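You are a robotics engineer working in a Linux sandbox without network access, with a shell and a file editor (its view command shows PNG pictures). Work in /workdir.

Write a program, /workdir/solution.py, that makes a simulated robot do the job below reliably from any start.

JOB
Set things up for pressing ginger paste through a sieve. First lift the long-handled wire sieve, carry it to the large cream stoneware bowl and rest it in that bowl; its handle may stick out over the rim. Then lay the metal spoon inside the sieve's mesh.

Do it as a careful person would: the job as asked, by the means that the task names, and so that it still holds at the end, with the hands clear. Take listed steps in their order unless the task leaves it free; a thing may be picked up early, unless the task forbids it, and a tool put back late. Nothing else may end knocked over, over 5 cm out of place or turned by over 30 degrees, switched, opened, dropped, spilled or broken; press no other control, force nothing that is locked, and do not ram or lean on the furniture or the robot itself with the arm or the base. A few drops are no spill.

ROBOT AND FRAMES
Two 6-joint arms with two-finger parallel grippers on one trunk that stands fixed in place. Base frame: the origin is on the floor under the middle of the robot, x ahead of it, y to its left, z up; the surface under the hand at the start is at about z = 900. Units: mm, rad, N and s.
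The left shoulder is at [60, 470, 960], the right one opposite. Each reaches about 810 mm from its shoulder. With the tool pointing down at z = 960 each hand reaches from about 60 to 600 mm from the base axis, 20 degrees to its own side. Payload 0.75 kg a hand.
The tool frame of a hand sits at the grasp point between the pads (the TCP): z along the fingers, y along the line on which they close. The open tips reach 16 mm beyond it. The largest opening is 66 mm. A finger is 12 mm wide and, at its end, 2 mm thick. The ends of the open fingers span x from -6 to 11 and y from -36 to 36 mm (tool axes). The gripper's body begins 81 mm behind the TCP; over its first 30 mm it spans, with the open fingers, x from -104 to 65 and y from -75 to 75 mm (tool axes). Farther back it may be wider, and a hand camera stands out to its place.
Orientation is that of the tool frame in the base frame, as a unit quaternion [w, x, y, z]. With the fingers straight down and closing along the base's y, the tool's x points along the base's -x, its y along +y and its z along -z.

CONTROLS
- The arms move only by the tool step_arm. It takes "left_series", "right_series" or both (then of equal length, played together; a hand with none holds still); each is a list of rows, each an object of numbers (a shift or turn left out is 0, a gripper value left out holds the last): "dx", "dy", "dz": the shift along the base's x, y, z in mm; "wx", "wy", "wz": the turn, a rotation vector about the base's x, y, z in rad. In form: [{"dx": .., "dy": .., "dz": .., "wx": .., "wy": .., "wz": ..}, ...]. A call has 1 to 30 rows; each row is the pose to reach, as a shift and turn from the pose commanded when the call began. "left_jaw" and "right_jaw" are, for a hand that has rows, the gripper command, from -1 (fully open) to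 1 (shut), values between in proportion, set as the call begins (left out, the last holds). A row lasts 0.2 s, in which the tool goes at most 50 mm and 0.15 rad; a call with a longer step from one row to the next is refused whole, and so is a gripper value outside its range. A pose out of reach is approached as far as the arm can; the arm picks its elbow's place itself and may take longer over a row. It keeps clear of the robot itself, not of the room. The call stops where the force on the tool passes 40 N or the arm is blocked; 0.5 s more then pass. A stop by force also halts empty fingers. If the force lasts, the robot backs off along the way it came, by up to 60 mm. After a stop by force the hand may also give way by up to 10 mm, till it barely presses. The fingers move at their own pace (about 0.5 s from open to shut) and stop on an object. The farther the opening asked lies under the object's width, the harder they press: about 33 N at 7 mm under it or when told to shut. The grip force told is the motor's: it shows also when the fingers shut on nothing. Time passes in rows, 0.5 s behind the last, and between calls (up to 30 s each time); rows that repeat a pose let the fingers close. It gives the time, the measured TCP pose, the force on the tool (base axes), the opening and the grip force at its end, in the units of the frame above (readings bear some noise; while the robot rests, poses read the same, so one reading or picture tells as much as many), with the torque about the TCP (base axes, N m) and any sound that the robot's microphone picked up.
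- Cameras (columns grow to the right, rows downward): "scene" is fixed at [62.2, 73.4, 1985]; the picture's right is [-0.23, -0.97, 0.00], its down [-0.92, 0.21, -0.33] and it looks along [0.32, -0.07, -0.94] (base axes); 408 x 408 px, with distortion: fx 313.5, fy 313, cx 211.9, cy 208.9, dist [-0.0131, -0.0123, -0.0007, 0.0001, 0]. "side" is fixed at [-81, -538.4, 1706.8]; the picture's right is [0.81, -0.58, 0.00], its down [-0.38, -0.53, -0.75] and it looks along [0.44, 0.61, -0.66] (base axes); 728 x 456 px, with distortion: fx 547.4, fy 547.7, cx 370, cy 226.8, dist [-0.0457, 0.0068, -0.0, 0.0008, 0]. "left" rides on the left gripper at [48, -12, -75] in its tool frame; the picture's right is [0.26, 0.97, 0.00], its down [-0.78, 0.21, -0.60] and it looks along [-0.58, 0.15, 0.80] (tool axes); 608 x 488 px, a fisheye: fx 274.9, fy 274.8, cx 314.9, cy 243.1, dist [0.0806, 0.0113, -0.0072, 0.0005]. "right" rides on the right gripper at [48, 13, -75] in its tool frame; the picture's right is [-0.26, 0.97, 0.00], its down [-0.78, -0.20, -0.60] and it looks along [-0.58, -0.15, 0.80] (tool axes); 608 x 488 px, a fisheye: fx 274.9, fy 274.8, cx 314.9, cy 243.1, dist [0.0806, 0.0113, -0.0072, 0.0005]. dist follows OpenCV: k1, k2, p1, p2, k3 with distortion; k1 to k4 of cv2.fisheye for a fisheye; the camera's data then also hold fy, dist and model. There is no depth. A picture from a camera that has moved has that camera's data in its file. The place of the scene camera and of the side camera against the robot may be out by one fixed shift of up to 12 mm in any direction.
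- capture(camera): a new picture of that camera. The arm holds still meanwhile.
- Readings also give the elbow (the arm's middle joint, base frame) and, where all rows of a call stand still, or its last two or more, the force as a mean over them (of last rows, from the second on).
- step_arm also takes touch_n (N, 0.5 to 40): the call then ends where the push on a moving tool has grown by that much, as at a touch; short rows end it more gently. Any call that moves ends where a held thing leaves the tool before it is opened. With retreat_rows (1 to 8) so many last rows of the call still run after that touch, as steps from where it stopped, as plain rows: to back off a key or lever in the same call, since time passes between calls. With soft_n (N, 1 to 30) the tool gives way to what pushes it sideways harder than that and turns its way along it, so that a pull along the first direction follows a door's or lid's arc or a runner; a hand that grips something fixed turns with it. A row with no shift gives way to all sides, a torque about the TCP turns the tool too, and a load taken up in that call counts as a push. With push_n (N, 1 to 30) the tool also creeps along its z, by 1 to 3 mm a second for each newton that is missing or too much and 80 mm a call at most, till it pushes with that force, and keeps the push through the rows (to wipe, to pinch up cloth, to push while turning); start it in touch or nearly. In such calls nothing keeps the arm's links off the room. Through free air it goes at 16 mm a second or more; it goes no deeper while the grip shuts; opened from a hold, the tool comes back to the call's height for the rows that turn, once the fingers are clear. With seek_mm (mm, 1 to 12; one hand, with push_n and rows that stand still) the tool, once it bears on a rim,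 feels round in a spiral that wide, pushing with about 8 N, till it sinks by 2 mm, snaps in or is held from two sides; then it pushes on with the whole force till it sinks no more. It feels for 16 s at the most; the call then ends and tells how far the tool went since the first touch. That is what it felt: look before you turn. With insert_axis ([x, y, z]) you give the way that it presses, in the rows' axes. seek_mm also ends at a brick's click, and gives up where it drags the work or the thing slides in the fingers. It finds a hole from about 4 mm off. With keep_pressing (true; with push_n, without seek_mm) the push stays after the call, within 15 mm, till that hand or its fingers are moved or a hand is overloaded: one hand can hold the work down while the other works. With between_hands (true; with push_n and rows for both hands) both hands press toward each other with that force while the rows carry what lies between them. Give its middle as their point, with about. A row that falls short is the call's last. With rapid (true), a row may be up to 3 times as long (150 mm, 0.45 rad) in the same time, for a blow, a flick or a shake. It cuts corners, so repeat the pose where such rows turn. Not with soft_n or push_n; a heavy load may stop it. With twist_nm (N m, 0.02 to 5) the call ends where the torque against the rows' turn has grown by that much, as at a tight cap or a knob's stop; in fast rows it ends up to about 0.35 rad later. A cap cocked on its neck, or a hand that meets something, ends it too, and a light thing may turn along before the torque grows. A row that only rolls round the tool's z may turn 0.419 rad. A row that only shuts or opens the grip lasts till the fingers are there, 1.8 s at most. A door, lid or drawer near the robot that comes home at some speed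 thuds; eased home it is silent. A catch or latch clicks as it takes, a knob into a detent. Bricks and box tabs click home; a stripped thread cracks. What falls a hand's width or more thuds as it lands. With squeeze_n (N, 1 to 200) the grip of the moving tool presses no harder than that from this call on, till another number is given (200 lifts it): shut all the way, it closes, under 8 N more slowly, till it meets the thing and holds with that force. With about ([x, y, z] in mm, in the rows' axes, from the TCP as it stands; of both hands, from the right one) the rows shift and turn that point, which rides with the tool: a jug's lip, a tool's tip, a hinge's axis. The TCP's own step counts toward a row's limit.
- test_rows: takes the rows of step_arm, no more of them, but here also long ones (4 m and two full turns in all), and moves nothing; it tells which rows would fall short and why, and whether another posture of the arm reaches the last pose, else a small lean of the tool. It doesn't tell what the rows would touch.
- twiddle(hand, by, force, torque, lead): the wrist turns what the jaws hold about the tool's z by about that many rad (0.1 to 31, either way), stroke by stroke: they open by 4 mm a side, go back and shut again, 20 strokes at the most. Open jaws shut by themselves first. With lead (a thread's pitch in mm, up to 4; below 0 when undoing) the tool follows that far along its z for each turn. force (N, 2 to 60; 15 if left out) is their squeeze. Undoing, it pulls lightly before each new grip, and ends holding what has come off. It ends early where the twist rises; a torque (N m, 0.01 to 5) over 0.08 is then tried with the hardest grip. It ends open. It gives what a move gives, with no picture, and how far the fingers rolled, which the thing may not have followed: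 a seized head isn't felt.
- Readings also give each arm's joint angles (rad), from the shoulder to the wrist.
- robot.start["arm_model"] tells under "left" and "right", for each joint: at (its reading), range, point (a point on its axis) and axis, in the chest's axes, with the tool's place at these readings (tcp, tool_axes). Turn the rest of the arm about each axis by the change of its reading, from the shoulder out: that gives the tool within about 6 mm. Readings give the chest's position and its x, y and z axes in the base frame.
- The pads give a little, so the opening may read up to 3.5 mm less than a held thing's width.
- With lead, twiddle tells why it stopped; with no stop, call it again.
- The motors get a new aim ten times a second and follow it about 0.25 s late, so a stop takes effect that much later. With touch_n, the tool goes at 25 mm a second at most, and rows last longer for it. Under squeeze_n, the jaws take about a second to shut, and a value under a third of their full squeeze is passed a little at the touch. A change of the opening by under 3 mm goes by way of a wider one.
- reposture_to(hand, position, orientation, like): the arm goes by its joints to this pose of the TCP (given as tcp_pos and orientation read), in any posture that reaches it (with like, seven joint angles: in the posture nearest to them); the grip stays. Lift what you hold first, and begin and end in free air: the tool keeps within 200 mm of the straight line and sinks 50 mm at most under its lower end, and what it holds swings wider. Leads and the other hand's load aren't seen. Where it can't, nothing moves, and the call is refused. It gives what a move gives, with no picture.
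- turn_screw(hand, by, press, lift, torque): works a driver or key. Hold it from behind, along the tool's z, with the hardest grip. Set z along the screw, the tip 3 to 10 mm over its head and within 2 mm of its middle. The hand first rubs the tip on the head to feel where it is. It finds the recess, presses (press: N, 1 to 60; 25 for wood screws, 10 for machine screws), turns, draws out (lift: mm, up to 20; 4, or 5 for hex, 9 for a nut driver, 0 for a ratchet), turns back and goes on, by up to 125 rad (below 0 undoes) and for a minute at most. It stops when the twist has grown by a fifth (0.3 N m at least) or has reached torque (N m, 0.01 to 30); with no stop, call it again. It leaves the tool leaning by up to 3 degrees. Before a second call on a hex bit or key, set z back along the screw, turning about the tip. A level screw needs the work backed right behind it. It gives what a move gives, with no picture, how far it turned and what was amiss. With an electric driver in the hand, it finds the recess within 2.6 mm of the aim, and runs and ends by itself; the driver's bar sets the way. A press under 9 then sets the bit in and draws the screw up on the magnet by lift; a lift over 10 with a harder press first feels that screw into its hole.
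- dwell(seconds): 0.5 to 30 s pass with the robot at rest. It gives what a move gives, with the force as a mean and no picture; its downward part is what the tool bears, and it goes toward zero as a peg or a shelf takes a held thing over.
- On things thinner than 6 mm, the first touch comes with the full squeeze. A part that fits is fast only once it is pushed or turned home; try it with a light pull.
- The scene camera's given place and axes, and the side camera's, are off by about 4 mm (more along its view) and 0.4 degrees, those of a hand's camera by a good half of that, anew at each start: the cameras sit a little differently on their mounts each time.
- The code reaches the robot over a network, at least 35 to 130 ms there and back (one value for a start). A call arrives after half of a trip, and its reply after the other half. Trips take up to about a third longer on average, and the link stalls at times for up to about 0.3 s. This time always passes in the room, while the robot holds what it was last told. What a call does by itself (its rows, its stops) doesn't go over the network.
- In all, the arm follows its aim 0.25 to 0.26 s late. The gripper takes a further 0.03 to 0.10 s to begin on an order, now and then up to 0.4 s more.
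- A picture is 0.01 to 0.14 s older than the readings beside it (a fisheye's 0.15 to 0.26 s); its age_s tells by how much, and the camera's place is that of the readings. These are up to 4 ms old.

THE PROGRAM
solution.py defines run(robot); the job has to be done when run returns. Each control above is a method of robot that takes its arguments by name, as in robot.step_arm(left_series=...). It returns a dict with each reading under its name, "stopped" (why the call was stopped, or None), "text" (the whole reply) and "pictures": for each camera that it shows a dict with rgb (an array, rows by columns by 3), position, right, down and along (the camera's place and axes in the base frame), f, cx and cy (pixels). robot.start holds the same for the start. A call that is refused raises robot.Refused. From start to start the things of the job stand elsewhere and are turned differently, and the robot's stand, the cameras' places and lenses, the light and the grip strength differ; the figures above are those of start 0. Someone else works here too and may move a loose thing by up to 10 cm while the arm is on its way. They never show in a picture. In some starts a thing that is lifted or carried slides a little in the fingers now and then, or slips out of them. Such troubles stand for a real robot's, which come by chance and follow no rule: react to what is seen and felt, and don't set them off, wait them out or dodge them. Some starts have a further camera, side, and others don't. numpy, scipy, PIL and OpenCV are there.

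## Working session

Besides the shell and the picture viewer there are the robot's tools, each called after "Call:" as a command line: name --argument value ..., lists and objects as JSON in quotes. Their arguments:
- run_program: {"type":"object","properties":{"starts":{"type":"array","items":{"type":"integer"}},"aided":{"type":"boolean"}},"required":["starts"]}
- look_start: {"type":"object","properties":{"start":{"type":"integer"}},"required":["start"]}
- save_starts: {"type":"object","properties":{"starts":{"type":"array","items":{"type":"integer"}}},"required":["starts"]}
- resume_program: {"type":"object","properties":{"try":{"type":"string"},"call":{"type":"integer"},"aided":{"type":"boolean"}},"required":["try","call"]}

Start 0 reads:
t: 0.0
left_tcp_pos: [300.3, 470.3, 1157.6]
left_orientation: [-0.005, 0.0, 1.0, 0.0]
left_force: [-0.7, 0.1, 0.1]
left_ft_torque: [0.02, -0.04, 0.01]
left_grip_width: 66.0
left_grasp_force: 0.0
left_joint angles: [-0.002, -0.335, 0.0, 1.587, 0.002, 1.901, -0.003]
left_elbow: [18.0, 469.9, 1263.0]
right_tcp_pos: [300.6, -470.5, 1158.0]
right_orientation: [-0.003, 0.0, 1.0, 0.0]
right_force: [0.6, 0.2, -0.7]
right_ft_torque: [-0.02, 0.03, -0.01]
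right_grip_width: 66.0
right_grasp_force: 0.0
right_joint angles: [-0.002, -0.335, 0.0, 1.585, -0.002, 1.901, -0.003]
right_elbow: [16.8, -470.1, 1262.9]
chest position: [-0.0, 0.1, 960.2]
chest axes: [[1.0, 0.0, 0.0], [0.0, 1.0, 0.0], [0.0, 0.0, 1.0]]
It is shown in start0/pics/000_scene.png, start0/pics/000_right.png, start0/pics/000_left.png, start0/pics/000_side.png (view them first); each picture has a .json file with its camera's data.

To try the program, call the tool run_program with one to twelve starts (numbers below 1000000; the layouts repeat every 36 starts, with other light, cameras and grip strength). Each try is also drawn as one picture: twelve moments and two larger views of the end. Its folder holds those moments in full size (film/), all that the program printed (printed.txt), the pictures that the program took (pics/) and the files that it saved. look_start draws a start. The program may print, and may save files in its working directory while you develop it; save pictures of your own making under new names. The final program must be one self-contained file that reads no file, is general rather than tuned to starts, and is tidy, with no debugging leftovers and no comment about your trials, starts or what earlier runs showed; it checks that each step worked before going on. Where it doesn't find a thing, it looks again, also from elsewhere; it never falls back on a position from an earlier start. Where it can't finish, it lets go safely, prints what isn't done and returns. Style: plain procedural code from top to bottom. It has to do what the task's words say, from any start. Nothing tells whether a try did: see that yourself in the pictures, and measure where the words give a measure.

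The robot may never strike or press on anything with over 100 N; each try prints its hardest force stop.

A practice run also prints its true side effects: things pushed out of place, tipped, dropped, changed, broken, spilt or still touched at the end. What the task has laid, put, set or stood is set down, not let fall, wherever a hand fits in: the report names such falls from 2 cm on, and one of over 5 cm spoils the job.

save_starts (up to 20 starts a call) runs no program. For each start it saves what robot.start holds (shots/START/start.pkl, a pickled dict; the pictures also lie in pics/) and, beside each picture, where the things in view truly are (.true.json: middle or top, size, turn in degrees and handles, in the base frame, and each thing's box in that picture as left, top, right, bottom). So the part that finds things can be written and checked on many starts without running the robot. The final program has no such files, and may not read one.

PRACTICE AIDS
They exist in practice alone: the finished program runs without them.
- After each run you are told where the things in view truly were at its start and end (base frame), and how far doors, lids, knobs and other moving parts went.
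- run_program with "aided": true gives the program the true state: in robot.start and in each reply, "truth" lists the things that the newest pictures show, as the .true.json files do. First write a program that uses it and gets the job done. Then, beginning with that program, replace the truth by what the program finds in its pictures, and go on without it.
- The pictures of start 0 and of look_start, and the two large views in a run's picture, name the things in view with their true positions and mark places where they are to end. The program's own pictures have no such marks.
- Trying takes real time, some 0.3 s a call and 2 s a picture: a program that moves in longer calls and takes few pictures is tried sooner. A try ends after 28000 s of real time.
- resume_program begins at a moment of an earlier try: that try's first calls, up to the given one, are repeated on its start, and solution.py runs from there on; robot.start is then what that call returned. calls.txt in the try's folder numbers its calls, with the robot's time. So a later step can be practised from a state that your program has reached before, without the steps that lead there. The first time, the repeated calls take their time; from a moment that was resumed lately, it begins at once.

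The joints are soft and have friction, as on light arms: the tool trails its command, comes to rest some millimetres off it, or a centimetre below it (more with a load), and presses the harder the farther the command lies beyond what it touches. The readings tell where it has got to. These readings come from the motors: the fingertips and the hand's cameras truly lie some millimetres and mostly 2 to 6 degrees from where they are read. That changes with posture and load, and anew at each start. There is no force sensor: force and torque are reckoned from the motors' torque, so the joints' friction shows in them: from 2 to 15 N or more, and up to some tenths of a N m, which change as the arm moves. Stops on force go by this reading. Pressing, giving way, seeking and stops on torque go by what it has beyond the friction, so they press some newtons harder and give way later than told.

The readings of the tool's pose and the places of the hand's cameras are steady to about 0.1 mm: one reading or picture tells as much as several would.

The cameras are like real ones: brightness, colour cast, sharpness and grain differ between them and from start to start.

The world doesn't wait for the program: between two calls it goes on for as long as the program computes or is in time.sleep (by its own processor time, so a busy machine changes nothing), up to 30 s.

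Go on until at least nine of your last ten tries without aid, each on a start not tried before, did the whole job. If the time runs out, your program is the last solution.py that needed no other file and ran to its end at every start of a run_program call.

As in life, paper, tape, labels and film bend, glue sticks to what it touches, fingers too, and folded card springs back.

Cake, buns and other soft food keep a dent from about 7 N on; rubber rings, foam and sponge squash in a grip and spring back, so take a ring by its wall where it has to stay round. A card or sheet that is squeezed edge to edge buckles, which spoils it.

```bash
cd /workdir; ls -laR . | head -50; cat start0/pics/*.json; nproc; free -g; python3 -c "import cv2, scipy, numpy; print(cv2.__version__, scipy.__version__, numpy.__version__)"; pip list 2>/dev/null
```

```text
.:
total 16
drwxr-xr-x  4 agent agent 4096 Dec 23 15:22 .
drwxr-xr-x 22 root  root  4096 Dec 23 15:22 ..
drwxr-xr-x  2 agent agent 4096 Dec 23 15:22 pics
drwxr-xr-x  3 agent agent 4096 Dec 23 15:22 start0

./pics:
total 8
drwxr-xr-x 2 agent agent 4096 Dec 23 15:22 .
drwxr-xr-x 4 agent agent 4096 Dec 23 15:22 ..

./start0:
total 12
drwxr-xr-x 3 agent agent 4096 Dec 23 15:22 .
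drwxr-xr-x 4 agent agent 4096 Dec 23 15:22 ..
drwxr-xr-x 2 agent agent 4096 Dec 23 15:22 pics

./start0/pics:
total 1624
drwxr-xr-x 2 agent agent   4096 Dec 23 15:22 .
drwxr-xr-x 3 agent agent   4096 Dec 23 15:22 ..
-rw-r--r-- 1 agent agent    269 Jan  1  1970 000_left.json
-rw-r--r-- 1 agent agent 419675 Jan  1  1970 000_left.png
-rw-r--r-- 1 agent agent    273 Jan  1  1970 000_right.json
-rw-r--r-- 1 agent agent 407850 Jan  1  1970 000_right.png
-rw-r--r-- 1 agent agent    275 Jan  1  1970 000_scene.json
-rw-r--r-- 1 agent agent 269267 Jan  1  1970 000_scene.png
-rw-r--r-- 1 agent agent    272 Jan  1  1970 000_side.json
-rw-r--r-- 1 agent agent 532892 Jan  1  1970 000_side.png
{"position": [253.4, 458.1, 1233.4], "right": [-0.2559, 0.9667, 0.0026], "down": [0.7808, 0.205, 0.5902], "along": [0.57, 0.1531, -0.8072], "f": 274.9, "cx": 314.9, "cy": 243.1, "fy": 274.8, "dist": [0.0806, 0.0113, -0.0072, 0.0005], "model": "fisheye", "age_s": 0.212}{"position": [253.0, -457.8, 1233.5], "right": [0.255, 0.9669, -0.001], "down": [0.7798, -0.2051, 0.5915], "along": [0.5718, -0.1516, -0.8063], "f": 274.9, "cx": 314.9, "cy": 243.1, "fy": 274.8, "dist": [0.0806, 0.0113, -0.0072, 0.0005], "model": "fisheye", "age_s": 0.197}{"position": [62.2, 73.4, 1985.0], "right": [-0.2256, -0.9742, 0.0], "down": [-0.9205, 0.2131, -0.3276], "along": [0.3192, -0.0739, -0.9448], "f": 313.5, "cx": 211.9, "cy": 208.9, "fy": 313.0, "dist": [-0.0131, -0.0123, -0.0007, 0.0001, 0], "model": "radial", "age_s": 0.027}{"position": [-81.0, -538.4, 1706.8], "right": [0.8133, -0.5819, 0.0], "down": [-0.3822, -0.5342, -0.754], "along": [0.4387, 0.6132, -0.6569], "f": 547.4, "cx": 370.0, "cy": 226.8, "fy": 547.7, "dist": [-0.0457, 0.0068, -0.0, 0.0008, 0], "model": "radial", "age_s": 0.025}2
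               total        used        free      shared  buff/cache   available
Mem:               3           0           3           0           0           3
Swap:              0           0           0
4.12.0 1.16.1 2.3.5
```

View /workdir/start0/pics/000_scene.png

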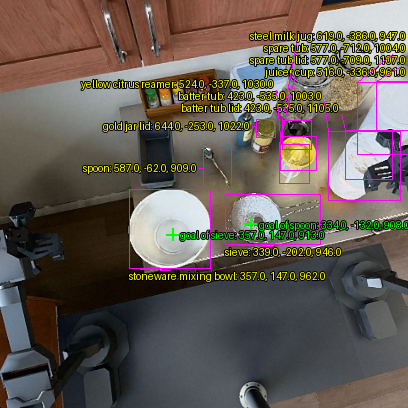

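View /workdir/start0/pics/000_side.png

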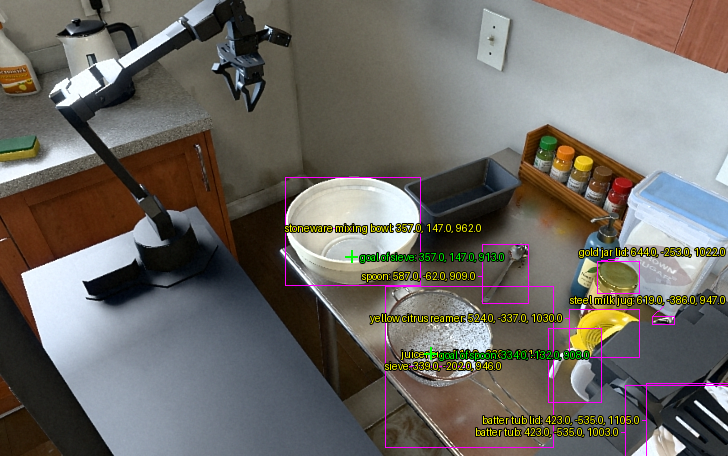

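View /workdir/start0/pics/000_left.png

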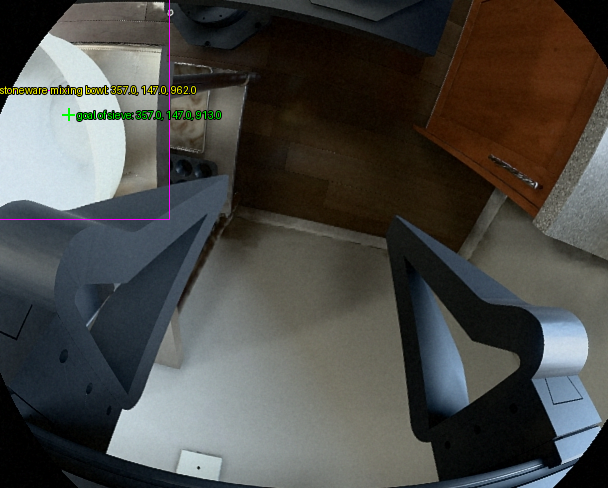

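View /workdir/start0/pics/000_right.png

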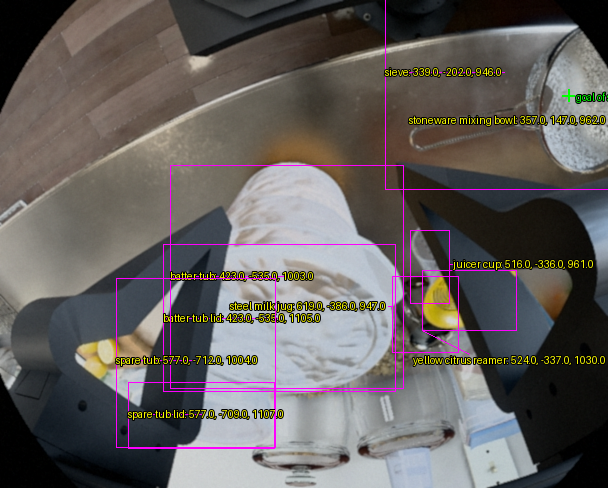

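Call:
save_starts --starts '[0,1,2,3,4,5,6,7,8,9,10,11,12,13,14,15,16,17,18,19]'

```text
shots/0: start.pkl, pics/000_scene.true.json, pics/000_right.true.json, pics/000_left.true.json, pics/000_side.true.json
shots/1: start.pkl, pics/000_scene.true.json, pics/000_right.true.json, pics/000_left.true.json, pics/000_side.true.json
shots/2: start.pkl, pics/000_scene.true.json, pics/000_right.true.json, pics/000_left.true.json, pics/000_side.true.json
shots/3: start.pkl, pics/000_scene.true.json, pics/000_right.true.json, pics/000_left.true.json, pics/000_side.true.json
shots/4: start.pkl, pics/000_scene.true.json, pics/000_right.true.json, pics/000_left.true.json, pics/000_side.true.json
shots/5: start.pkl, pics/000_scene.true.json, pics/000_right.true.json, pics/000_left.true.json, pics/000_side.true.json
shots/6: start.pkl, pics/000_scene.true.json, pics/000_right.true.json, pics/000_left.true.json, pics/000_side.true.json
shots/7: start.pkl, pics/000_scene.true.json, pics/000_right.true.json, pics/000_left.true.json, pics/000_side.true.json
shots/8: start.pkl, pics/000_scene.true.json, pics/000_right.true.json, pics/000_left.true.json, pics/000_side.true.json
shots/9: start.pkl, pics/000_scene.true.json, pics/000_right.true.json, pics/000_left.true.json, pics/000_side.true.json
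shots/10: start.pkl, pics/000_scene.true.json, pics/000_right.true.json, pics/000_left.true.json, pics/000_side.true.json
shots/11: start.pkl, pics/000_scene.true.json, pics/000_right.true.json, pics/000_left.true.json, pics/000_side.true.json
shots/12: start.pkl, pics/000_scene.true.json, pics/000_right.true.json, pics/000_left.true.json, pics/000_side.true.json
shots/13: start.pkl, pics/000_scene.true.json, pics/000_right.true.json, pics/000_left.true.json, pics/000_side.true.json
shots/14: start.pkl, pics/000_scene.true.json, pics/000_right.true.json, pics/000_left.true.json, pics/000_side.true.json
shots/15: start.pkl, pics/000_scene.true.json, pics/000_right.true.json, pics/000_left.true.json, pics/000_side.true.json
shots/16: start.pkl, pics/000_scene.true.json, pics/000_right.true.json, pics/000_left.true.json, pics/000_side.true.json
shots/17: start.pkl, pics/000_scene.true.json, pics/000_right.true.json, pics/000_left.true.json, pics/000_side.true.json
shots/18: start.pkl, pics/000_scene.true.json, pics/000_right.true.json, pics/000_left.true.json, pics/000_side.true.json
shots/19: start.pkl, pics/000_scene.true.json, pics/000_right.true.json, pics/000_left.true.json, pics/000_side.true.json
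```

```bash
cd /workdir; ls shots/0 shots/0/pics; cat shots/0/pics/000_scene.true.json; echo; python3 -c "
import pickle
d=pickle.load(open('shots/0/start.pkl','rb'))
for k,v in d.items():
    if k!='pictures': print(k, repr(v)[:3000])
for k,v in d['pictures'].items(): print(k, {a:(b if a!='rgb' else b.shape) for a,b in v.items()})
"
```

```text
shots/0:
pics
start.pkl

shots/0/pics:
000_left.json
000_left.png
000_left.true.json
000_right.json
000_right.png
000_right.true.json
000_scene.json
000_scene.png
000_scene.true.json
000_side.json
000_side.png
000_side.true.json
{"time_s": 0.0, "things": [{"name": "sieve", "centre": [339.0, -202.0, 946.0], "size": [347.0, 170.0, 93.0], "yaw": -87.0, "tilt": 0, "foot_top_z": [900.0, 993.0], "handles": [[344.0, -310.0, 961.0]], "box": [225, 194, 320, 244]}, {"name": "stoneware mixing bowl", "centre": [357.0, 147.0, 962.0], "size": [260.0, 256.0, 125.0], "yaw": -174.0, "tilt": 0, "foot_top_z": [900.0, 1025.0], "box": [129, 189, 210, 268]}, {"name": "spoon", "centre": [587.0, -62.0, 909.0], "size": [189.0, 39.0, 18.0], "yaw": 19.0, "tilt": 0, "foot_top_z": [900.0, 918.0], "handles": [[562.0, -71.0, 908.0]], "box": [203, 147, 231, 187]}, {"name": "batter tub lid", "centre": [423.0, -535.0, 1105.0], "size": [180.0, 180.0, 7.0], "yaw": -90.0, "tilt": 0, "foot_top_z": [1102.0, 1108.0], "box": [345, 130, 392, 179]}, {"name": "batter tub", "centre": [423.0, -535.0, 1003.0], "size": [203.0, 173.0, 206.0], "yaw": -90.0, "tilt": 0, "foot_top_z": [900.0, 1106.0], "box": [328, 131, 400, 200]}, {"name": "yellow citrus reamer", "centre": [524.0, -337.0, 1030.0], "size": [123.0, 128.0, 50.0], "yaw": -90.0, "tilt": 0, "foot_top_z": [1004.0, 1055.0], "box": [280, 136, 316, 170]}, {"name": "juicer cup", "centre": [516.0, -336.0, 961.0], "size": [121.0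, 140.0, 121.0], "yaw": -90.0, "tilt": 0, "foot_top_z": [900.0, 1021.0], "box": [279, 144, 309, 183]}, {"name": "spare tub lid", "centre": [577.0, -709.0, 1107.0], "size": [201.0, 195.0, 7.0], "yaw": -90.0, "tilt": 0, "foot_top_z": [1104.0, 1110.0], "box": [376, 81, 427, 130]}, {"name": "spare tub", "centre": [577.0, -712.0, 1004.0], "size": [188.0, 218.0, 208.0], "yaw": -90.0, "tilt": 0, "foot_top_z": [900.0, 1108.0], "box": [357, 82, 427, 154]}, {"name": "steel milk jug", "centre": [619.0, -386.0, 947.0], "size": [120.0, 89.0, 94.0], "yaw": -150.0, "tilt": 0, "foot_top_z": [900.0, 994.0], "box": [282, 120, 311, 149]}, {"name": "gold jar lid", "centre": [644.0, -253.0, 1022.0], "size": [69.0, 69.0, 11.0], "yaw": -70.0, "tilt": 0, "foot_top_z": [1017.0, 1028.0], "box": [256, 119, 275, 137]}]}
stopped None
text 't: 0.0\nleft_tcp_pos: [300.3, 470.3, 1157.6]\nleft_orientation: [-0.005, 0.0, 1.0, 0.0]\nleft_force: [-0.7, 0.1, 0.1]\nleft_ft_torque: [0.02, -0.04, 0.01]\nleft_grip_width: 66.0\nleft_grasp_force: 0.0\nleft_joint angles: [-0.002, -0.335, 0.0, 1.587, 0.002, 1.901, -0.003]\nleft_elbow: [18.0, 469.9, 1263.0]\nright_tcp_pos: [300.6, -470.5, 1158.0]\nright_orientation: [-0.003, 0.0, 1.0, 0.0]\nright_force: [0.6, 0.2, -0.7]\nright_ft_torque: [-0.02, 0.03, -0.01]\nright_grip_width: 66.0\nright_grasp_force: 0.0\nright_joint angles: [-0.002, -0.335, 0.0, 1.585, -0.002, 1.901, -0.003]\nright_elbow: [16.8, -470.1, 1262.9]\nchest position: [-0.0, 0.1, 960.2]\nchest axes: [[1.0, 0.0, 0.0], [0.0, 1.0, 0.0], [0.0, 0.0, 1.0]]'
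t 0.0
left_tcp_pos [300.3, 470.3, 1157.6]
left_orientation [-0.005, 0.0, 1.0, 0.0]
left_force [-0.7, 0.1, 0.1]
left_ft_torque [0.02, -0.04, 0.01]
left_grip_width 66.0
left_grasp_force 0.0
left_joint angles [-0.002, -0.335, 0.0, 1.587, 0.002, 1.901, -0.003]
left_elbow [18.0, 469.9, 1263.0]
right_tcp_pos [300.6, -470.5, 1158.0]
right_orientation [-0.003, 0.0, 1.0, 0.0]
right_force [0.6, 0.2, -0.7]
right_ft_torque [-0.02, 0.03, -0.01]
right_grip_width 66.0
right_grasp_force 0.0
right_joint angles [-0.002, -0.335, 0.0, 1.585, -0.002, 1.901, -0.003]
right_elbow [16.8, -470.1, 1262.9]
chest position [-0.0, 0.1, 960.2]
chest axes [[1.0, 0.0, 0.0], [0.0, 1.0, 0.0], [0.0, 0.0, 1.0]]
arm_model {'left': {'at': [-0.00209, -0.3351, 0.0, 1.58581, 0.00087, 1.90136, -0.00314], 'range': [[-3.05433, 3.05433], [-1.81514, 1.22173], [0.0, 0.0], [0.03491, 3.10669], [-3.05433, 3.05433], [-1.8326, 2.19911], [-3.05433, 3.05433]], 'point': [[60.0, 470.0, -48.0], [60.0, 470.0, 0.0], [60.0, 470.0, 0.0], [17.6, 469.9, 302.9], [207.4, 470.3, 365.8], [302.3, 470.5, 397.3], [301.3, 470.4, 292.6]], 'axis': [[0.0, 0.0, -1.0], [-0.0021, 1.0, 0.0], [0.0, 0.0, 0.0], [-0.0021, 1.0, 0.0], [-0.9492, -0.002, -0.3147], [-0.0018, 1.0, -0.0008], [0.0105, 0.0009, 0.9999]], 'slides': [False, False, False, False, False, False, False], 'tcp': [300.3, 470.3, 197.6], 'tool_axes': [[-1.0, 0.0006, 0.0097], [0.0006, 1.0, -0.0009], [-0.0097, -0.0009, -1.0]]}, 'right': {'at': [-0.00175, -0.33545, 0.0, 1.58424, -0.00087, 1.90101, -0.00314], 'range': [[-3.05433, 3.05433], [-1.81514, 1.22173], [0.0, 0.0], [0.03491, 3.10669], [-3.05433, 3.05433], [-1.8326, 2.19911], [-3.05433, 3.05433]], 'point': [[60.0, -470.0, -48.1], [60.0, -470.0, 0.0], [60.0, -470.0, 0.0], [17.5, -469.9, 302.9], [207.2, -470.2, 366.2], [302.0, -470.4, 397.9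], [301.2, -470.5, 293.1]], 'axis': [[0.0, 0.0, 1.0], [0.0017, 1.0, 0.0], [0.0, 0.0, 0.0], [0.0017, 1.0, 0.0], [0.9486, -0.0016, 0.3166], [0.002, 1.0, -0.0008], [-0.0082, -0.0008, -1.0]], 'slides': [False, False, False, False, False, False, False], 'tcp': [300.5, -470.6, 198.1], 'tool_axes': [[-1.0, -0.0005, 0.0074], [-0.0005, 1.0, -0.0008], [-0.0074, -0.0008, -1.0]]}}
scene {'position': array([  62.2,   73.4, 1985. ]), 'right': array([-0.2256, -0.9742,  0.    ]), 'down': array([-0.9205,  0.2131, -0.3276]), 'along': array([ 0.3192, -0.0739, -0.9448]), 'f': 313.5, 'cx': 211.9, 'cy': 208.9, 'fy': 313.0, 'dist': array([-0.0131, -0.0123, -0.0007,  0.0001,  0.    ]), 'model': 'radial', 'age_s': 0.027, 'rgb': (408, 408, 3)}
right {'position': array([ 253. , -457.8, 1233.5]), 'right': array([ 0.255 ,  0.9669, -0.001 ]), 'down': array([ 0.7798, -0.2051,  0.5915]), 'along': array([ 0.5718, -0.1516, -0.8063]), 'f': 274.9, 'cx': 314.9, 'cy': 243.1, 'fy': 274.8, 'dist': array([ 0.0806,  0.0113, -0.0072,  0.0005]), 'model': 'fisheye', 'age_s': 0.197, 'rgb': (488, 608, 3)}
left {'position': array([ 253.4,  458.1, 1233.4]), 'right': array([-0.2559,  0.9667,  0.0026]), 'down': array([0.7808, 0.205 , 0.5902]), 'along': array([ 0.57  ,  0.1531, -0.8072]), 'f': 274.9, 'cx': 314.9, 'cy': 243.1, 'fy': 274.8, 'dist': array([ 0.0806,  0.0113, -0.0072,  0.0005]), 'model': 'fisheye', 'age_s': 0.212, 'rgb': (488, 608, 3)}
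side {'position': array([ -81. , -538.4, 1706.8]), 'right': array([ 0.8133, -0.5819,  0.    ]), 'down': array([-0.3822, -0.5342, -0.754 ]), 'along': array([ 0.4387,  0.6132, -0.6569]), 'f': 547.4, 'cx': 370.0, 'cy': 226.8, 'fy': 547.7, 'dist': array([-0.0457,  0.0068, -0.    ,  0.0008,  0.    ]), 'model': 'radial', 'age_s': 0.025, 'rgb': (456, 728, 3)}
```

Call:
save_starts --starts '[20,21,22,23,24,25,26,27,28,29,30,31,32,33,34,35]'

```text
shots/20: start.pkl, pics/000_scene.true.json, pics/000_right.true.json, pics/000_left.true.json, pics/000_side.true.json
shots/21: start.pkl, pics/000_scene.true.json, pics/000_right.true.json, pics/000_left.true.json, pics/000_side.true.json
shots/22: start.pkl, pics/000_scene.true.json, pics/000_right.true.json, pics/000_left.true.json, pics/000_side.true.json
shots/23: start.pkl, pics/000_scene.true.json, pics/000_right.true.json, pics/000_left.true.json, pics/000_side.true.json
shots/24: start.pkl, pics/000_scene.true.json, pics/000_right.true.json, pics/000_left.true.json, pics/000_side.true.json
shots/25: start.pkl, pics/000_scene.true.json, pics/000_right.true.json, pics/000_left.true.json, pics/000_side.true.json
shots/26: start.pkl, pics/000_scene.true.json, pics/000_right.true.json, pics/000_left.true.json, pics/000_side.true.json
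shots/27: start.pkl, pics/000_scene.true.json, pics/000_right.true.json, pics/000_left.true.json, pics/000_side.true.json
shots/28: start.pkl, pics/000_scene.true.json, pics/000_right.true.json, pics/000_left.true.json, pics/000_side.true.json
shots/29: start.pkl, pics/000_scene.true.json, pics/000_right.true.json, pics/000_left.true.json, pics/000_side.true.json
shots/30: start.pkl, pics/000_scene.true.json, pics/000_right.true.json, pics/000_left.true.json, pics/000_side.true.json
shots/31: start.pkl, pics/000_scene.true.json, pics/000_right.true.json, pics/000_left.true.json, pics/000_side.true.json
shots/32: start.pkl, pics/000_scene.true.json, pics/000_right.true.json, pics/000_left.true.json, pics/000_side.true.json
shots/33: start.pkl, pics/000_scene.true.json, pics/000_right.true.json, pics/000_left.true.json, pics/000_side.true.json
shots/34: start.pkl, pics/000_scene.true.json, pics/000_right.true.json, pics/000_left.true.json, pics/000_side.true.json
shots/35: start.pkl, pics/000_scene.true.json, pics/000_right.true.json, pics/000_left.true.json, pics/000_side.true.json
```

```bash
cd /workdir; cat > lib0.py <<'E'
import pickle, json, numpy as np, cv2, glob, os
def load(s):
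    d=pickle.load(open(f'shots/{s}/start.pkl','rb'))
    tr={}
    for f in glob.glob(f'shots/{s}/pics/*.true.json'):
        for t in json.load(open(f))['things']:
            tr.setdefault(t['name'],t)
    return d,tr
E
python3 -c "
from lib0 import *
for s in range(36):
    d,tr=load(s)
    print(s, list(d['pictures']), d['pictures']['scene']['position'], d['pictures']['scene']['rgb'].shape, d['pictures']['scene']['f'], d['left_tcp_pos'], d['right_tcp_pos'], d['chest position'])
    for n in ['sieve','stoneware mixing bowl','spoon']:
        t=tr.get(n)
        if t: print('    ',n[:6],t['centre'],t['size'],t['yaw'],t['tilt'],t['foot_top_z'],t.get('handles'))
        else: print('    ',n,'MISSING')
" > summary.txt; grep -v '^  ' summary.txt | cut -c1-190;  grep sieve summary.txt; grep stonew summary.txt; grep spoon summary.txt
```

```text
0 ['scene', 'right', 'left', 'side'] [  62.2   73.4 1985. ] (408, 408, 3) 313.5 [300.3, 470.3, 1157.6] [300.6, -470.5, 1158.0] [-0.0, 0.1, 960.2]
1 ['scene', 'right', 'left', 'side'] [ 411.4  -71.2 2026.8] (408, 408, 3) 509.0 [300.3, 470.4, 1158.4] [276.5, -221.7, 1212.3] [-0.0, 0.1, 959.7]
2 ['scene', 'right', 'left', 'side'] [ 353.7   76.4 2044.2] (408, 408, 3) 556.6 [300.5, 469.9, 1158.2] [300.0, -470.0, 1158.4] [-0.0, -0.1, 959.9]
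3 ['scene', 'right', 'left', 'side'] [ 601.4 -338.2 1996.9] (408, 408, 3) 419.8 [278.6, 219.0, 1212.6] [300.6, -470.3, 1158.5] [-0.1, -0.0, 959.9]
4 ['scene', 'right', 'left', 'side'] [ 451.9  154.9 2023.6] (408, 408, 3) 487.0 [299.7, 469.8, 1158.3] [262.9, -237.8, 1212.8] [0.2, 0.1, 960.0]
5 ['scene', 'right', 'left', 'side'] [ 490.6  132.1 2018.9] (408, 408, 3) 529.9 [300.4, 469.6, 1158.0] [282.5, -213.3, 1212.5] [0.2, 0.1, 960.1]
6 ['scene', 'right', 'left', 'side'] [ 336.3  194.4 2034.4] (408, 408, 3) 556.6 [300.2, 469.8, 1158.0] [264.4, -236.1, 1212.7] [-0.1, 0.1, 960.0]
7 ['scene', 'right', 'left', 'side'] [ 490.3  185.9 2011.6] (408, 408, 3) 470.1 [300.6, 469.7, 1158.2] [297.5, -192.6, 1212.2] [-0.0, 0.1, 960.1]
8 ['scene', 'right', 'left', 'side'] [ 316.3  101.6 2027.6] (408, 408, 3) 486.3 [300.0, 470.5, 1158.3] [293.0, -200.9, 1212.7] [-0.0, 0.1, 960.0]
9 ['scene', 'right', 'left', 'side'] [ 470.7  257.6 2014.6] (408, 408, 3) 530.1 [300.4, 470.1, 1158.1] [277.9, -313.0, 1237.8] [-0.2, -0.0, 959.9]
10 ['scene', 'right', 'left', 'side'] [ 346.8 -220.  2013.1] (408, 408, 3) 482.1 [300.5, 470.4, 1158.2] [300.4, -469.9, 1158.2] [0.2, -0.2, 960.0]
11 ['scene', 'right', 'left', 'side'] [ 463.6  151.8 2025.2] (408, 408, 3) 477.1 [299.9, 469.8, 1157.9] [289.2, -204.4, 1212.5] [-0.1, 0.1, 959.8]
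12 ['scene', 'right', 'left', 'side'] [ 419.   195.1 2013.5] (408, 408, 3) 469.5 [300.0, 470.3, 1158.1] [277.7, -220.9, 1212.1] [-0.2, -0.0, 960.0]
13 ['scene', 'right', 'left', 'side'] [ 368.6  105.1 2036.8] (408, 408, 3) 495.8 [300.7, 470.2, 1158.1] [289.5, -204.9, 1212.2] [-0.1, -0.1, 960.1]
14 ['scene', 'right', 'left', 'side'] [ 421.7  -32.3 2001. ] (408, 408, 3) 476.4 [300.8, 470.0, 1157.6] [293.8, -198.8, 1212.3] [0.1, 0.1, 960.1]
15 ['scene', 'right', 'left', 'side'] [ 305.4  276.9 2011.8] (408, 408, 3) 531.6 [300.5, 469.6, 1158.2] [300.5, -470.5, 1158.0] [0.1, -0.2, 960.0]
16 ['scene', 'right', 'left', 'side'] [ 251.7   47.8 2032.2] (408, 408, 3) 529.9 [300.0, 469.4, 1158.2] [290.8, -203.6, 1212.2] [0.1, 0.1, 960.1]
17 ['scene', 'right', 'left', 'side'] [ 296.3  190.2 2038. ] (408, 408, 3) 556.6 [300.4, 470.3, 1158.0] [299.3, -293.2, 1213.0] [-0.0, 0.1, 959.9]
18 ['scene', 'right', 'left', 'side'] [ 523.8  245.1 2014. ] (408, 408, 3) 514.3 [300.4, 469.5, 1157.9] [300.6, -470.2, 1158.2] [-0.1, 0.0, 960.1]
19 ['scene', 'right', 'left', 'side'] [  83.    57.6 2003.5] (408, 408, 3) 314.4 [300.3, 469.7, 1158.3] [300.5, -469.5, 1158.4] [0.0, 0.0, 959.9]
20 ['scene', 'right', 'left', 'side'] [ 401.7   77.8 2031.5] (408, 408, 3) 541.9 [300.1, 470.3, 1158.3] [297.1, -194.0, 1212.9] [0.2, -0.0, 959.9]
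21 ['scene', 'right', 'left', 'side'] [ 375.1 -180.8 2033.6] (408, 408, 3) 456.5 [300.4, 470.6, 1158.1] [291.3, -301.1, 1213.3] [0.1, 0.0, 959.8]
22 ['scene', 'right', 'left', 'side'] [ 222.6   -9.9 2030.8] (408, 408, 3) 519.7 [300.4, 470.3, 1158.1] [300.3, -470.3, 1158.3] [0.1, 0.1, 959.8]
23 ['scene', 'right', 'left', 'side'] [ 410.   337.1 1993.9] (408, 408, 3) 502.5 [300.6, 469.9, 1158.4] [263.9, -236.3, 1212.8] [-0.1, 0.1, 960.0]
24 ['scene', 'right', 'left', 'side'] [  39.7   49.2 1989.8] (408, 408, 3) 311.4 [300.5, 470.5, 1157.5] [300.3, -469.7, 1158.4] [-0.2, -0.1, 959.8]
25 ['scene', 'right', 'left', 'side'] [ 265.5  -99.7 2016.7] (408, 408, 3) 468.8 [300.3, 470.2, 1158.1] [282.2, -213.8, 1212.5] [0.0, -0.1, 960.0]
26 ['scene', 'right', 'left', 'side'] [ 529.   345.4 1967.7] (408, 408, 3) 517.6 [300.3, 470.3, 1158.4] [268.8, -230.9, 1212.3] [0.0, 0.1, 960.0]
27 ['scene', 'right', 'left', 'side'] [ 210.7  327.6 1973.9] (408, 408, 3) 556.6 [300.6, 469.9, 1158.4] [300.0, -188.9, 1211.8] [0.0, 0.1, 959.9]
28 ['scene', 'right', 'left', 'side'] [ 641.4 -194.7 1998.4] (408, 408, 3) 372.8 [300.1, 470.4, 1158.3] [300.3, -470.1, 1158.5] [0.1, -0.1, 959.9]
29 ['scene', 'right', 'left', 'side'] [ 533.3  -83.8 1990.4] (408, 408, 3) 421.5 [300.5, 469.7, 1158.1] [300.3, -189.0, 1211.0] [0.1, -0.1, 960.1]
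30 ['scene', 'right', 'left', 'side'] [ 218.8  164.4 2038.7] (408, 408, 3) 525.9 [300.9, 469.6, 1158.1] [297.7, -294.1, 1212.7] [-0.0, 0.0, 960.0]
31 ['scene', 'right', 'left', 'side'] [  76.9  100.8 1981.2] (408, 408, 3) 390.0 [300.4, 470.2, 1158.1] [269.2, -231.2, 1212.5] [-0.0, 0.1, 960.0]
32 ['scene', 'right', 'left', 'side'] [ 494.3   68.4 2023.9] (408, 408, 3) 438.4 [300.6, 470.0, 1158.1] [264.3, -236.4, 1213.3] [0.0, -0.1, 959.9]
33 ['scene', 'right', 'left', 'side'] [ 438.6   27.2 2030.5] (408, 408, 3) 416.5 [300.3, 469.9, 1158.1] [270.3, -229.6, 1212.7] [0.0, -0.1, 960.0]
34 ['scene', 'right', 'left', 'side'] [  95.8   41.2 2008.9] (408, 408, 3) 363.1 [300.1, 470.3, 1158.3] [297.2, -295.2, 1213.5] [-0.0, -0.0, 959.9]
35 ['scene', 'right', 'left', 'side'] [ 440.   165.4 2036.7] (408, 408, 3) 525.8 [300.4, 470.0, 1157.9] [300.5, -470.3, 1157.8] [-0.0, 0.0, 959.9]
     sieve [339.0, -202.0, 946.0] [347.0, 170.0, 93.0] -87.0 0 [900.0, 993.0] [[344.0, -310.0, 961.0]]
     sieve [350.0, -230.0, 946.0] [347.0, 170.0, 93.0] -90.0 0 [900.0, 993.0] [[350.0, -338.0, 961.0]]
     sieve [400.0, -180.0, 946.0] [347.0, 170.0, 93.0] -90.0 0 [900.0, 993.0] [[400.0, -288.0, 961.0]]
     sieve [450.0, -30.0, 946.0] [347.0, 170.0, 93.0] -90.0 0 [900.0, 993.0] [[450.0, -138.0, 961.0]]
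     sieve [350.0, -230.0, 946.0] [347.0, 170.0, 93.0] -90.0 0 [900.0, 993.0] [[350.0, -338.0, 961.0]]
     sieve [350.0, -230.0, 946.0] [347.0, 170.0, 93.0] -90.0 0 [900.0, 993.0] [[350.0, -338.0, 961.0]]
     sieve [400.0, -280.0, 946.0] [347.0, 170.0, 93.0] -90.0 0 [900.0, 993.0] [[400.0, -388.0, 961.0]]
     sieve [350.0, -230.0, 946.0] [347.0, 170.0, 93.0] -90.0 0 [900.0, 993.0] [[350.0, -338.0, 961.0]]
     sieve [350.0, -230.0, 946.0] [347.0, 170.0, 93.0] -90.0 0 [900.0, 993.0] [[350.0, -338.0, 961.0]]
     sieve [350.0, -280.0, 946.0] [347.0, 170.0, 93.0] -90.0 0 [900.0, 993.0] [[350.0, -388.0, 961.0]]
     sieve [350.0, -130.0, 946.0] [347.0, 170.0, 93.0] -90.0 0 [900.0, 993.0] [[350.0, -238.0, 961.0]]
     sieve [400.0, -230.0, 946.0] [347.0, 170.0, 93.0] -90.0 0 [900.0, 993.0] [[400.0, -338.0, 961.0]]
     sieve [350.0, -230.0, 946.0] [347.0, 170.0, 93.0] -90.0 0 [900.0, 993.0] [[350.0, -338.0, 961.0]]
     sieve [350.0, -230.0, 946.0] [347.0, 170.0, 93.0] -90.0 0 [900.0, 993.0] [[350.0, -338.0, 961.0]]
     sieve [400.0, -180.0, 946.0] [347.0, 170.0, 93.0] -90.0 0 [900.0, 993.0] [[400.0, -288.0, 961.0]]
     sieve [400.0, -180.0, 946.0] [347.0, 170.0, 93.0] -90.0 0 [900.0, 993.0] [[400.0, -288.0, 961.0]]
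     sieve [350.0, -230.0, 946.0] [347.0, 170.0, 93.0] -90.0 0 [900.0, 993.0] [[350.0, -338.0, 961.0]]
     sieve [350.0, -280.0, 946.0] [347.0, 170.0, 93.0] -90.0 0 [900.0, 993.0] [[350.0, -388.0, 961.0]]
     sieve [400.0, -180.0, 946.0] [347.0, 170.0, 93.0] -90.0 0 [900.0, 993.0] [[400.0, -288.0, 961.0]]
     sieve [350.0, -130.0, 946.0] [347.0, 170.0, 93.0] -90.0 0 [900.0, 993.0] [[350.0, -238.0, 961.0]]
     sieve [350.0, -230.0, 946.0] [347.0, 170.0, 93.0] -90.0 0 [900.0, 993.0] [[350.0, -338.0, 961.0]]
     sieve [350.0, -280.0, 946.0] [347.0, 170.0, 93.0] -90.0 0 [900.0, 993.0] [[350.0, -388.0, 961.0]]
     sieve [350.0, -130.0, 946.0] [347.0, 170.0, 93.0] -90.0 0 [900.0, 993.0] [[350.0, -238.0, 961.0]]
     sieve [350.0, -280.0, 946.0] [347.0, 170.0, 93.0] -90.0 0 [900.0, 993.0] [[350.0, -388.0, 961.0]]
     sieve [350.0, -130.0, 946.0] [347.0, 170.0, 93.0] -90.0 0 [900.0, 993.0] [[350.0, -238.0, 961.0]]
     sieve [350.0, -230.0, 946.0] [347.0, 170.0, 93.0] -90.0 0 [900.0, 993.0] [[350.0, -338.0, 961.0]]
     sieve [400.0, -230.0, 946.0] [347.0, 170.0, 93.0] -90.0 0 [900.0, 993.0] [[400.0, -338.0, 961.0]]
     sieve [350.0, -230.0, 946.0] [347.0, 170.0, 93.0] -90.0 0 [900.0, 993.0] [[350.0, -338.0, 961.0]]
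     sieve [400.0, -80.0, 946.0] [347.0, 170.0, 93.0] -90.0 0 [900.0, 993.0] [[400.0, -188.0, 961.0]]
     sieve [400.0, -180.0, 946.0] [347.0, 170.0, 93.0] -90.0 0 [900.0, 993.0] [[400.0, -288.0, 961.0]]
     sieve [350.0, -280.0, 946.0] [347.0, 170.0, 93.0] -90.0 0 [900.0, 993.0] [[350.0, -388.0, 961.0]]
     sieve [350.0, -230.0, 946.0] [347.0, 170.0, 93.0] -90.0 0 [900.0, 993.0] [[350.0, -338.0, 961.0]]
     sieve [350.0, -230.0, 946.0] [347.0, 170.0, 93.0] -90.0 0 [900.0, 993.0] [[350.0, -338.0, 961.0]]
     sieve [350.0, -230.0, 946.0] [347.0, 170.0, 93.0] -90.0 0 [900.0, 993.0] [[350.0, -338.0, 961.0]]
     sieve [350.0, -230.0, 946.0] [347.0, 170.0, 93.0] -90.0 0 [900.0, 993.0] [[350.0, -338.0, 961.0]]
     sieve [400.0, -80.0, 946.0] [347.0, 170.0, 93.0] -90.0 0 [900.0, 993.0] [[400.0, -188.0, 961.0]]
     stonew [357.0, 147.0, 962.0] [260.0, 256.0, 125.0] -174.0 0 [900.0, 1025.0] None
     stonew [400.0, 70.0, 962.0] [260.0, 256.0, 125.0] -90.0 0 [900.0, 1025.0] None
     stonew [450.0, 120.0, 962.0] [260.0, 256.0, 125.0] -90.0 0 [900.0, 1025.0] None
     stonew [450.0, 309.0, 962.0] [260.0, 256.0, 125.0] -83.0 0 [900.0, 1025.0] None
     stonew [367.0, 115.0, 962.0] [260.0, 256.0, 125.0] 172.0 0 [900.0, 1025.0] None
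     stonew [400.0, 70.0, 962.0] [260.0, 256.0, 125.0] -90.0 0 [900.0, 1025.0] None
     stonew [450.0, 20.0, 962.0] [260.0, 256.0, 125.0] -90.0 0 [900.0, 1025.0] None
     stonew [360.0, 114.0, 962.0] [260.0, 256.0, 125.0] -86.0 0 [900.0, 1025.0] None
     stonew [375.0, 138.0, 962.0] [260.0, 256.0, 125.0] 83.0 0 [900.0, 1025.0] None
     stonew [400.0, 20.0, 962.0] [260.0, 256.0, 125.0] -90.0 0 [900.0, 1025.0] None
     stonew [400.0, 170.0, 962.0] [260.0, 256.0, 125.0] -90.0 0 [900.0, 1025.0] None
     stonew [406.0, 114.0, 962.0] [260.0, 256.0, 125.0] -87.0 0 [900.0, 1025.0] None
     stonew [380.0, 134.0, 962.0] [260.0, 256.0, 125.0] 94.0 0 [900.0, 1025.0] None
     stonew [360.0, 117.0, 962.0] [260.0, 256.0, 125.0] -177.0 0 [900.0, 1025.0] None
     stonew [450.0, 120.0, 962.0] [260.0, 256.0, 125.0] -90.0 0 [900.0, 1025.0] None
     stonew [408.0, 153.0, 962.0] [260.0, 256.0, 125.0] 91.0 0 [900.0, 1025.0] None
     stonew [400.0, 70.0, 962.0] [260.0, 256.0, 125.0] -90.0 0 [900.0, 1025.0] None
     stonew [400.0, 20.0, 962.0] [260.0, 256.0, 125.0] -90.0 0 [900.0, 1025.0] None
     stonew [421.0, 150.0, 962.0] [260.0, 256.0, 125.0] 88.0 0 [900.0, 1025.0] None
     stonew [362.0, 195.0, 962.0] [260.0, 256.0, 125.0] 90.0 0 [900.0, 1025.0] None
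     stonew [400.0, 70.0, 962.0] [260.0, 256.0, 125.0] -90.0 0 [900.0, 1025.0] None
     stonew [400.0, 20.0, 962.0] [260.0, 256.0, 125.0] -90.0 0 [900.0, 1025.0] None
     stonew [400.0, 170.0, 962.0] [260.0, 256.0, 125.0] -90.0 0 [900.0, 1025.0] None
     stonew [365.0, 59.0, 962.0] [260.0, 256.0, 125.0] 173.0 0 [900.0, 1025.0] None
     stonew [400.0, 170.0, 962.0] [260.0, 256.0, 125.0] -90.0 0 [900.0, 1025.0] None
     stonew [375.0, 95.0, 962.0] [260.0, 256.0, 125.0] -93.0 0 [900.0, 1025.0] None
     stonew [427.0, 95.0, 962.0] [260.0, 256.0, 125.0] 179.0 0 [900.0, 1025.0] None
     stonew [400.0, 70.0, 962.0] [260.0, 256.0, 125.0] -90.0 0 [900.0, 1025.0] None
     stonew [450.0, 220.0, 962.0] [260.0, 256.0, 125.0] -90.0 0 [900.0, 1025.0] None
     stonew [399.0, 145.0, 962.0] [260.0, 256.0, 125.0] 176.0 0 [900.0, 1025.0] None
     stonew [353.0, 84.0, 962.0] [260.0, 256.0, 125.0] -1.0 0 [900.0, 1025.0] None
     stonew [400.0, 70.0, 962.0] [260.0, 256.0, 125.0] -90.0 0 [900.0, 1025.0] None
     stonew [368.0, 149.0, 962.0] [260.0, 256.0, 125.0] -100.0 0 [900.0, 1025.0] None
     stonew [364.0, 175.0, 962.0] [260.0, 256.0, 125.0] 180.0 0 [900.0, 1025.0] None
     stonew [351.0, 88.0, 962.0] [260.0, 256.0, 125.0] -90.0 0 [900.0, 1025.0] None
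     stonew [418.0, 252.0, 962.0] [260.0, 256.0, 125.0] -84.0 0 [900.0, 1025.0] None
     spoon [587.0, -62.0, 909.0] [189.0, 39.0, 18.0] 19.0 0 [900.0, 918.0] [[562.0, -71.0, 908.0]]
     spoon [579.0, -81.0, 909.0] [189.0, 39.0, 18.0] -94.0 0 [900.0, 918.0] [[581.0, -55.0, 908.0]]
     spoon [569.0, -116.0, 909.0] [189.0, 39.0, 18.0] 63.0 0 [900.0, 918.0] [[557.0, -140.0, 908.0]]
     spoon [630.0, 70.0, 909.0] [189.0, 39.0, 18.0] 0.0 0 [900.0, 918.0] [[604.0, 70.0, 908.0]]
     spoon [515.0, -140.0, 909.0] [189.0, 39.0, 18.0] -74.0 0 [900.0, 918.0] [[508.0, -115.0, 908.0]]
     spoon [582.0, -112.0, 909.0] [189.0, 39.0, 18.0] 180.0 0 [900.0, 918.0] [[608.0, -112.0, 908.0]]
     spoon [647.0, -118.0, 909.0] [189.0, 39.0, 18.0] 85.0 0 [900.0, 918.0] [[645.0, -144.0, 908.0]]
     spoon [585.0, -90.0, 909.0] [189.0, 39.0, 18.0] -75.0 0 [900.0, 918.0] [[578.0, -65.0, 908.0]]
     spoon [592.0, -68.0, 909.0] [189.0, 39.0, 18.0] 78.0 0 [900.0, 918.0] [[587.0, -94.0, 908.0]]
     spoon [588.0, -164.0, 909.0] [189.0, 39.0, 18.0] 179.0 0 [900.0, 918.0] [[614.0, -165.0, 908.0]]
     spoon [509.0, -68.0, 909.0] [189.0, 39.0, 18.0] 110.0 0 [900.0, 918.0] [[518.0, -93.0, 908.0]]
     spoon [580.0, -130.0, 909.0] [189.0, 39.0, 18.0] 0.0 0 [900.0, 918.0] [[554.0, -130.0, 908.0]]
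     spoon [605.0, -70.0, 909.0] [189.0, 39.0, 18.0] -169.0 0 [900.0, 918.0] [[631.0, -65.0, 908.0]]
     spoon [493.0, -162.0, 909.0] [189.0, 39.0, 18.0] 100.0 0 [900.0, 918.0] [[498.0, -188.0, 908.0]]
     spoon [642.0, -52.0, 909.0] [189.0, 39.0, 18.0] 5.0 0 [900.0, 918.0] [[616.0, -54.0, 908.0]]
     spoon [646.0, 28.0, 909.0] [189.0, 39.0, 18.0] 155.0 0 [900.0, 918.0] [[670.0, 17.0, 908.0]]
     spoon [561.0, -98.0, 909.0] [189.0, 39.0, 18.0] 90.0 0 [900.0, 918.0] [[561.0, -124.0, 908.0]]
     spoon [571.0, -145.0, 909.0] [189.0, 39.0, 18.0] -95.0 0 [900.0, 918.0] [[573.0, -119.0, 908.0]]
     spoon [580.0, -80.0, 909.0] [189.0, 39.0, 18.0] 0.0 0 [900.0, 918.0] [[554.0, -80.0, 908.0]]
     spoon [567.0, 47.0, 909.0] [189.0, 39.0, 18.0] -90.0 0 [900.0, 918.0] [[567.0, 73.0, 908.0]]
     spoon [579.0, -65.0, 909.0] [189.0, 39.0, 18.0] -93.0 0 [900.0, 918.0] [[580.0, -39.0, 908.0]]
     spoon [577.0, -157.0, 909.0] [189.0, 39.0, 18.0] 173.0 0 [900.0, 918.0] [[603.0, -160.0, 908.0]]
     spoon [641.0, 9.0, 909.0] [189.0, 39.0, 18.0] 163.0 0 [900.0, 918.0] [[666.0, 1.0, 908.0]]
     spoon [582.0, -157.0, 909.0] [189.0, 39.0, 18.0] 2.0 0 [900.0, 918.0] [[556.0, -158.0, 908.0]]
     spoon [516.0, -69.0, 909.0] [189.0, 39.0, 18.0] 60.0 0 [900.0, 918.0] [[503.0, -92.0, 908.0]]
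     spoon [530.0, -130.0, 909.0] [189.0, 39.0, 18.0] 0.0 0 [900.0, 918.0] [[504.0, -130.0, 908.0]]
     spoon [580.0, -130.0, 909.0] [189.0, 39.0, 18.0] 0.0 0 [900.0, 918.0] [[554.0, -130.0, 908.0]]
     spoon [568.0, -80.0, 909.0] [189.0, 39.0, 18.0] 87.0 0 [900.0, 918.0] [[567.0, -106.0, 908.0]]
     spoon [635.0, 99.0, 909.0] [189.0, 39.0, 18.0] -87.0 0 [900.0, 918.0] [[634.0, 125.0, 908.0]]
     spoon [580.0, -80.0, 909.0] [189.0, 39.0, 18.0] 0.0 0 [900.0, 918.0] [[554.0, -80.0, 908.0]]
     spoon [531.0, -207.0, 909.0] [189.0, 39.0, 18.0] 104.0 0 [900.0, 918.0] [[537.0, -233.0, 908.0]]
     spoon [598.0, -80.0, 909.0] [189.0, 39.0, 18.0] -84.0 0 [900.0, 918.0] [[595.0, -54.0, 908.0]]
     spoon [522.0, -118.0, 909.0] [189.0, 39.0, 18.0] -93.0 0 [900.0, 918.0] [[523.0, -92.0, 908.0]]
     spoon [541.0, -101.0, 909.0] [189.0, 39.0, 18.0] -135.0 0 [900.0, 918.0] [[560.0, -83.0, 908.0]]
     spoon [528.0, -118.0, 909.0] [189.0, 39.0, 18.0] -92.0 0 [900.0, 918.0] [[529.0, -92.0, 908.0]]
     spoon [580.0, 20.0, 909.0] [189.0, 39.0, 18.0] 0.0 0 [900.0, 918.0] [[554.0, 20.0, 908.0]]
```

```bash
cd /workdir; mkdir -p v; python3 -c "
from lib0 import *
for k in range(3):
    ims=[]
    for s in range(12*k,12*k+12):
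        d,tr=load(s)
        im=d['pictures']['scene']['rgb'][:,:,::-1].copy()
        im=cv2.resize(im,(408,408))
        cv2.putText(im,str(s),(5,25),0,0.9,(0,255,255),2)
        ims.append(im)
    cv2.imwrite(f'v/m{k}.png',np.vstack([np.hstack(ims[i*4:i*4+4]) for i in range(3)]))
"
```

```text
(no output)
```

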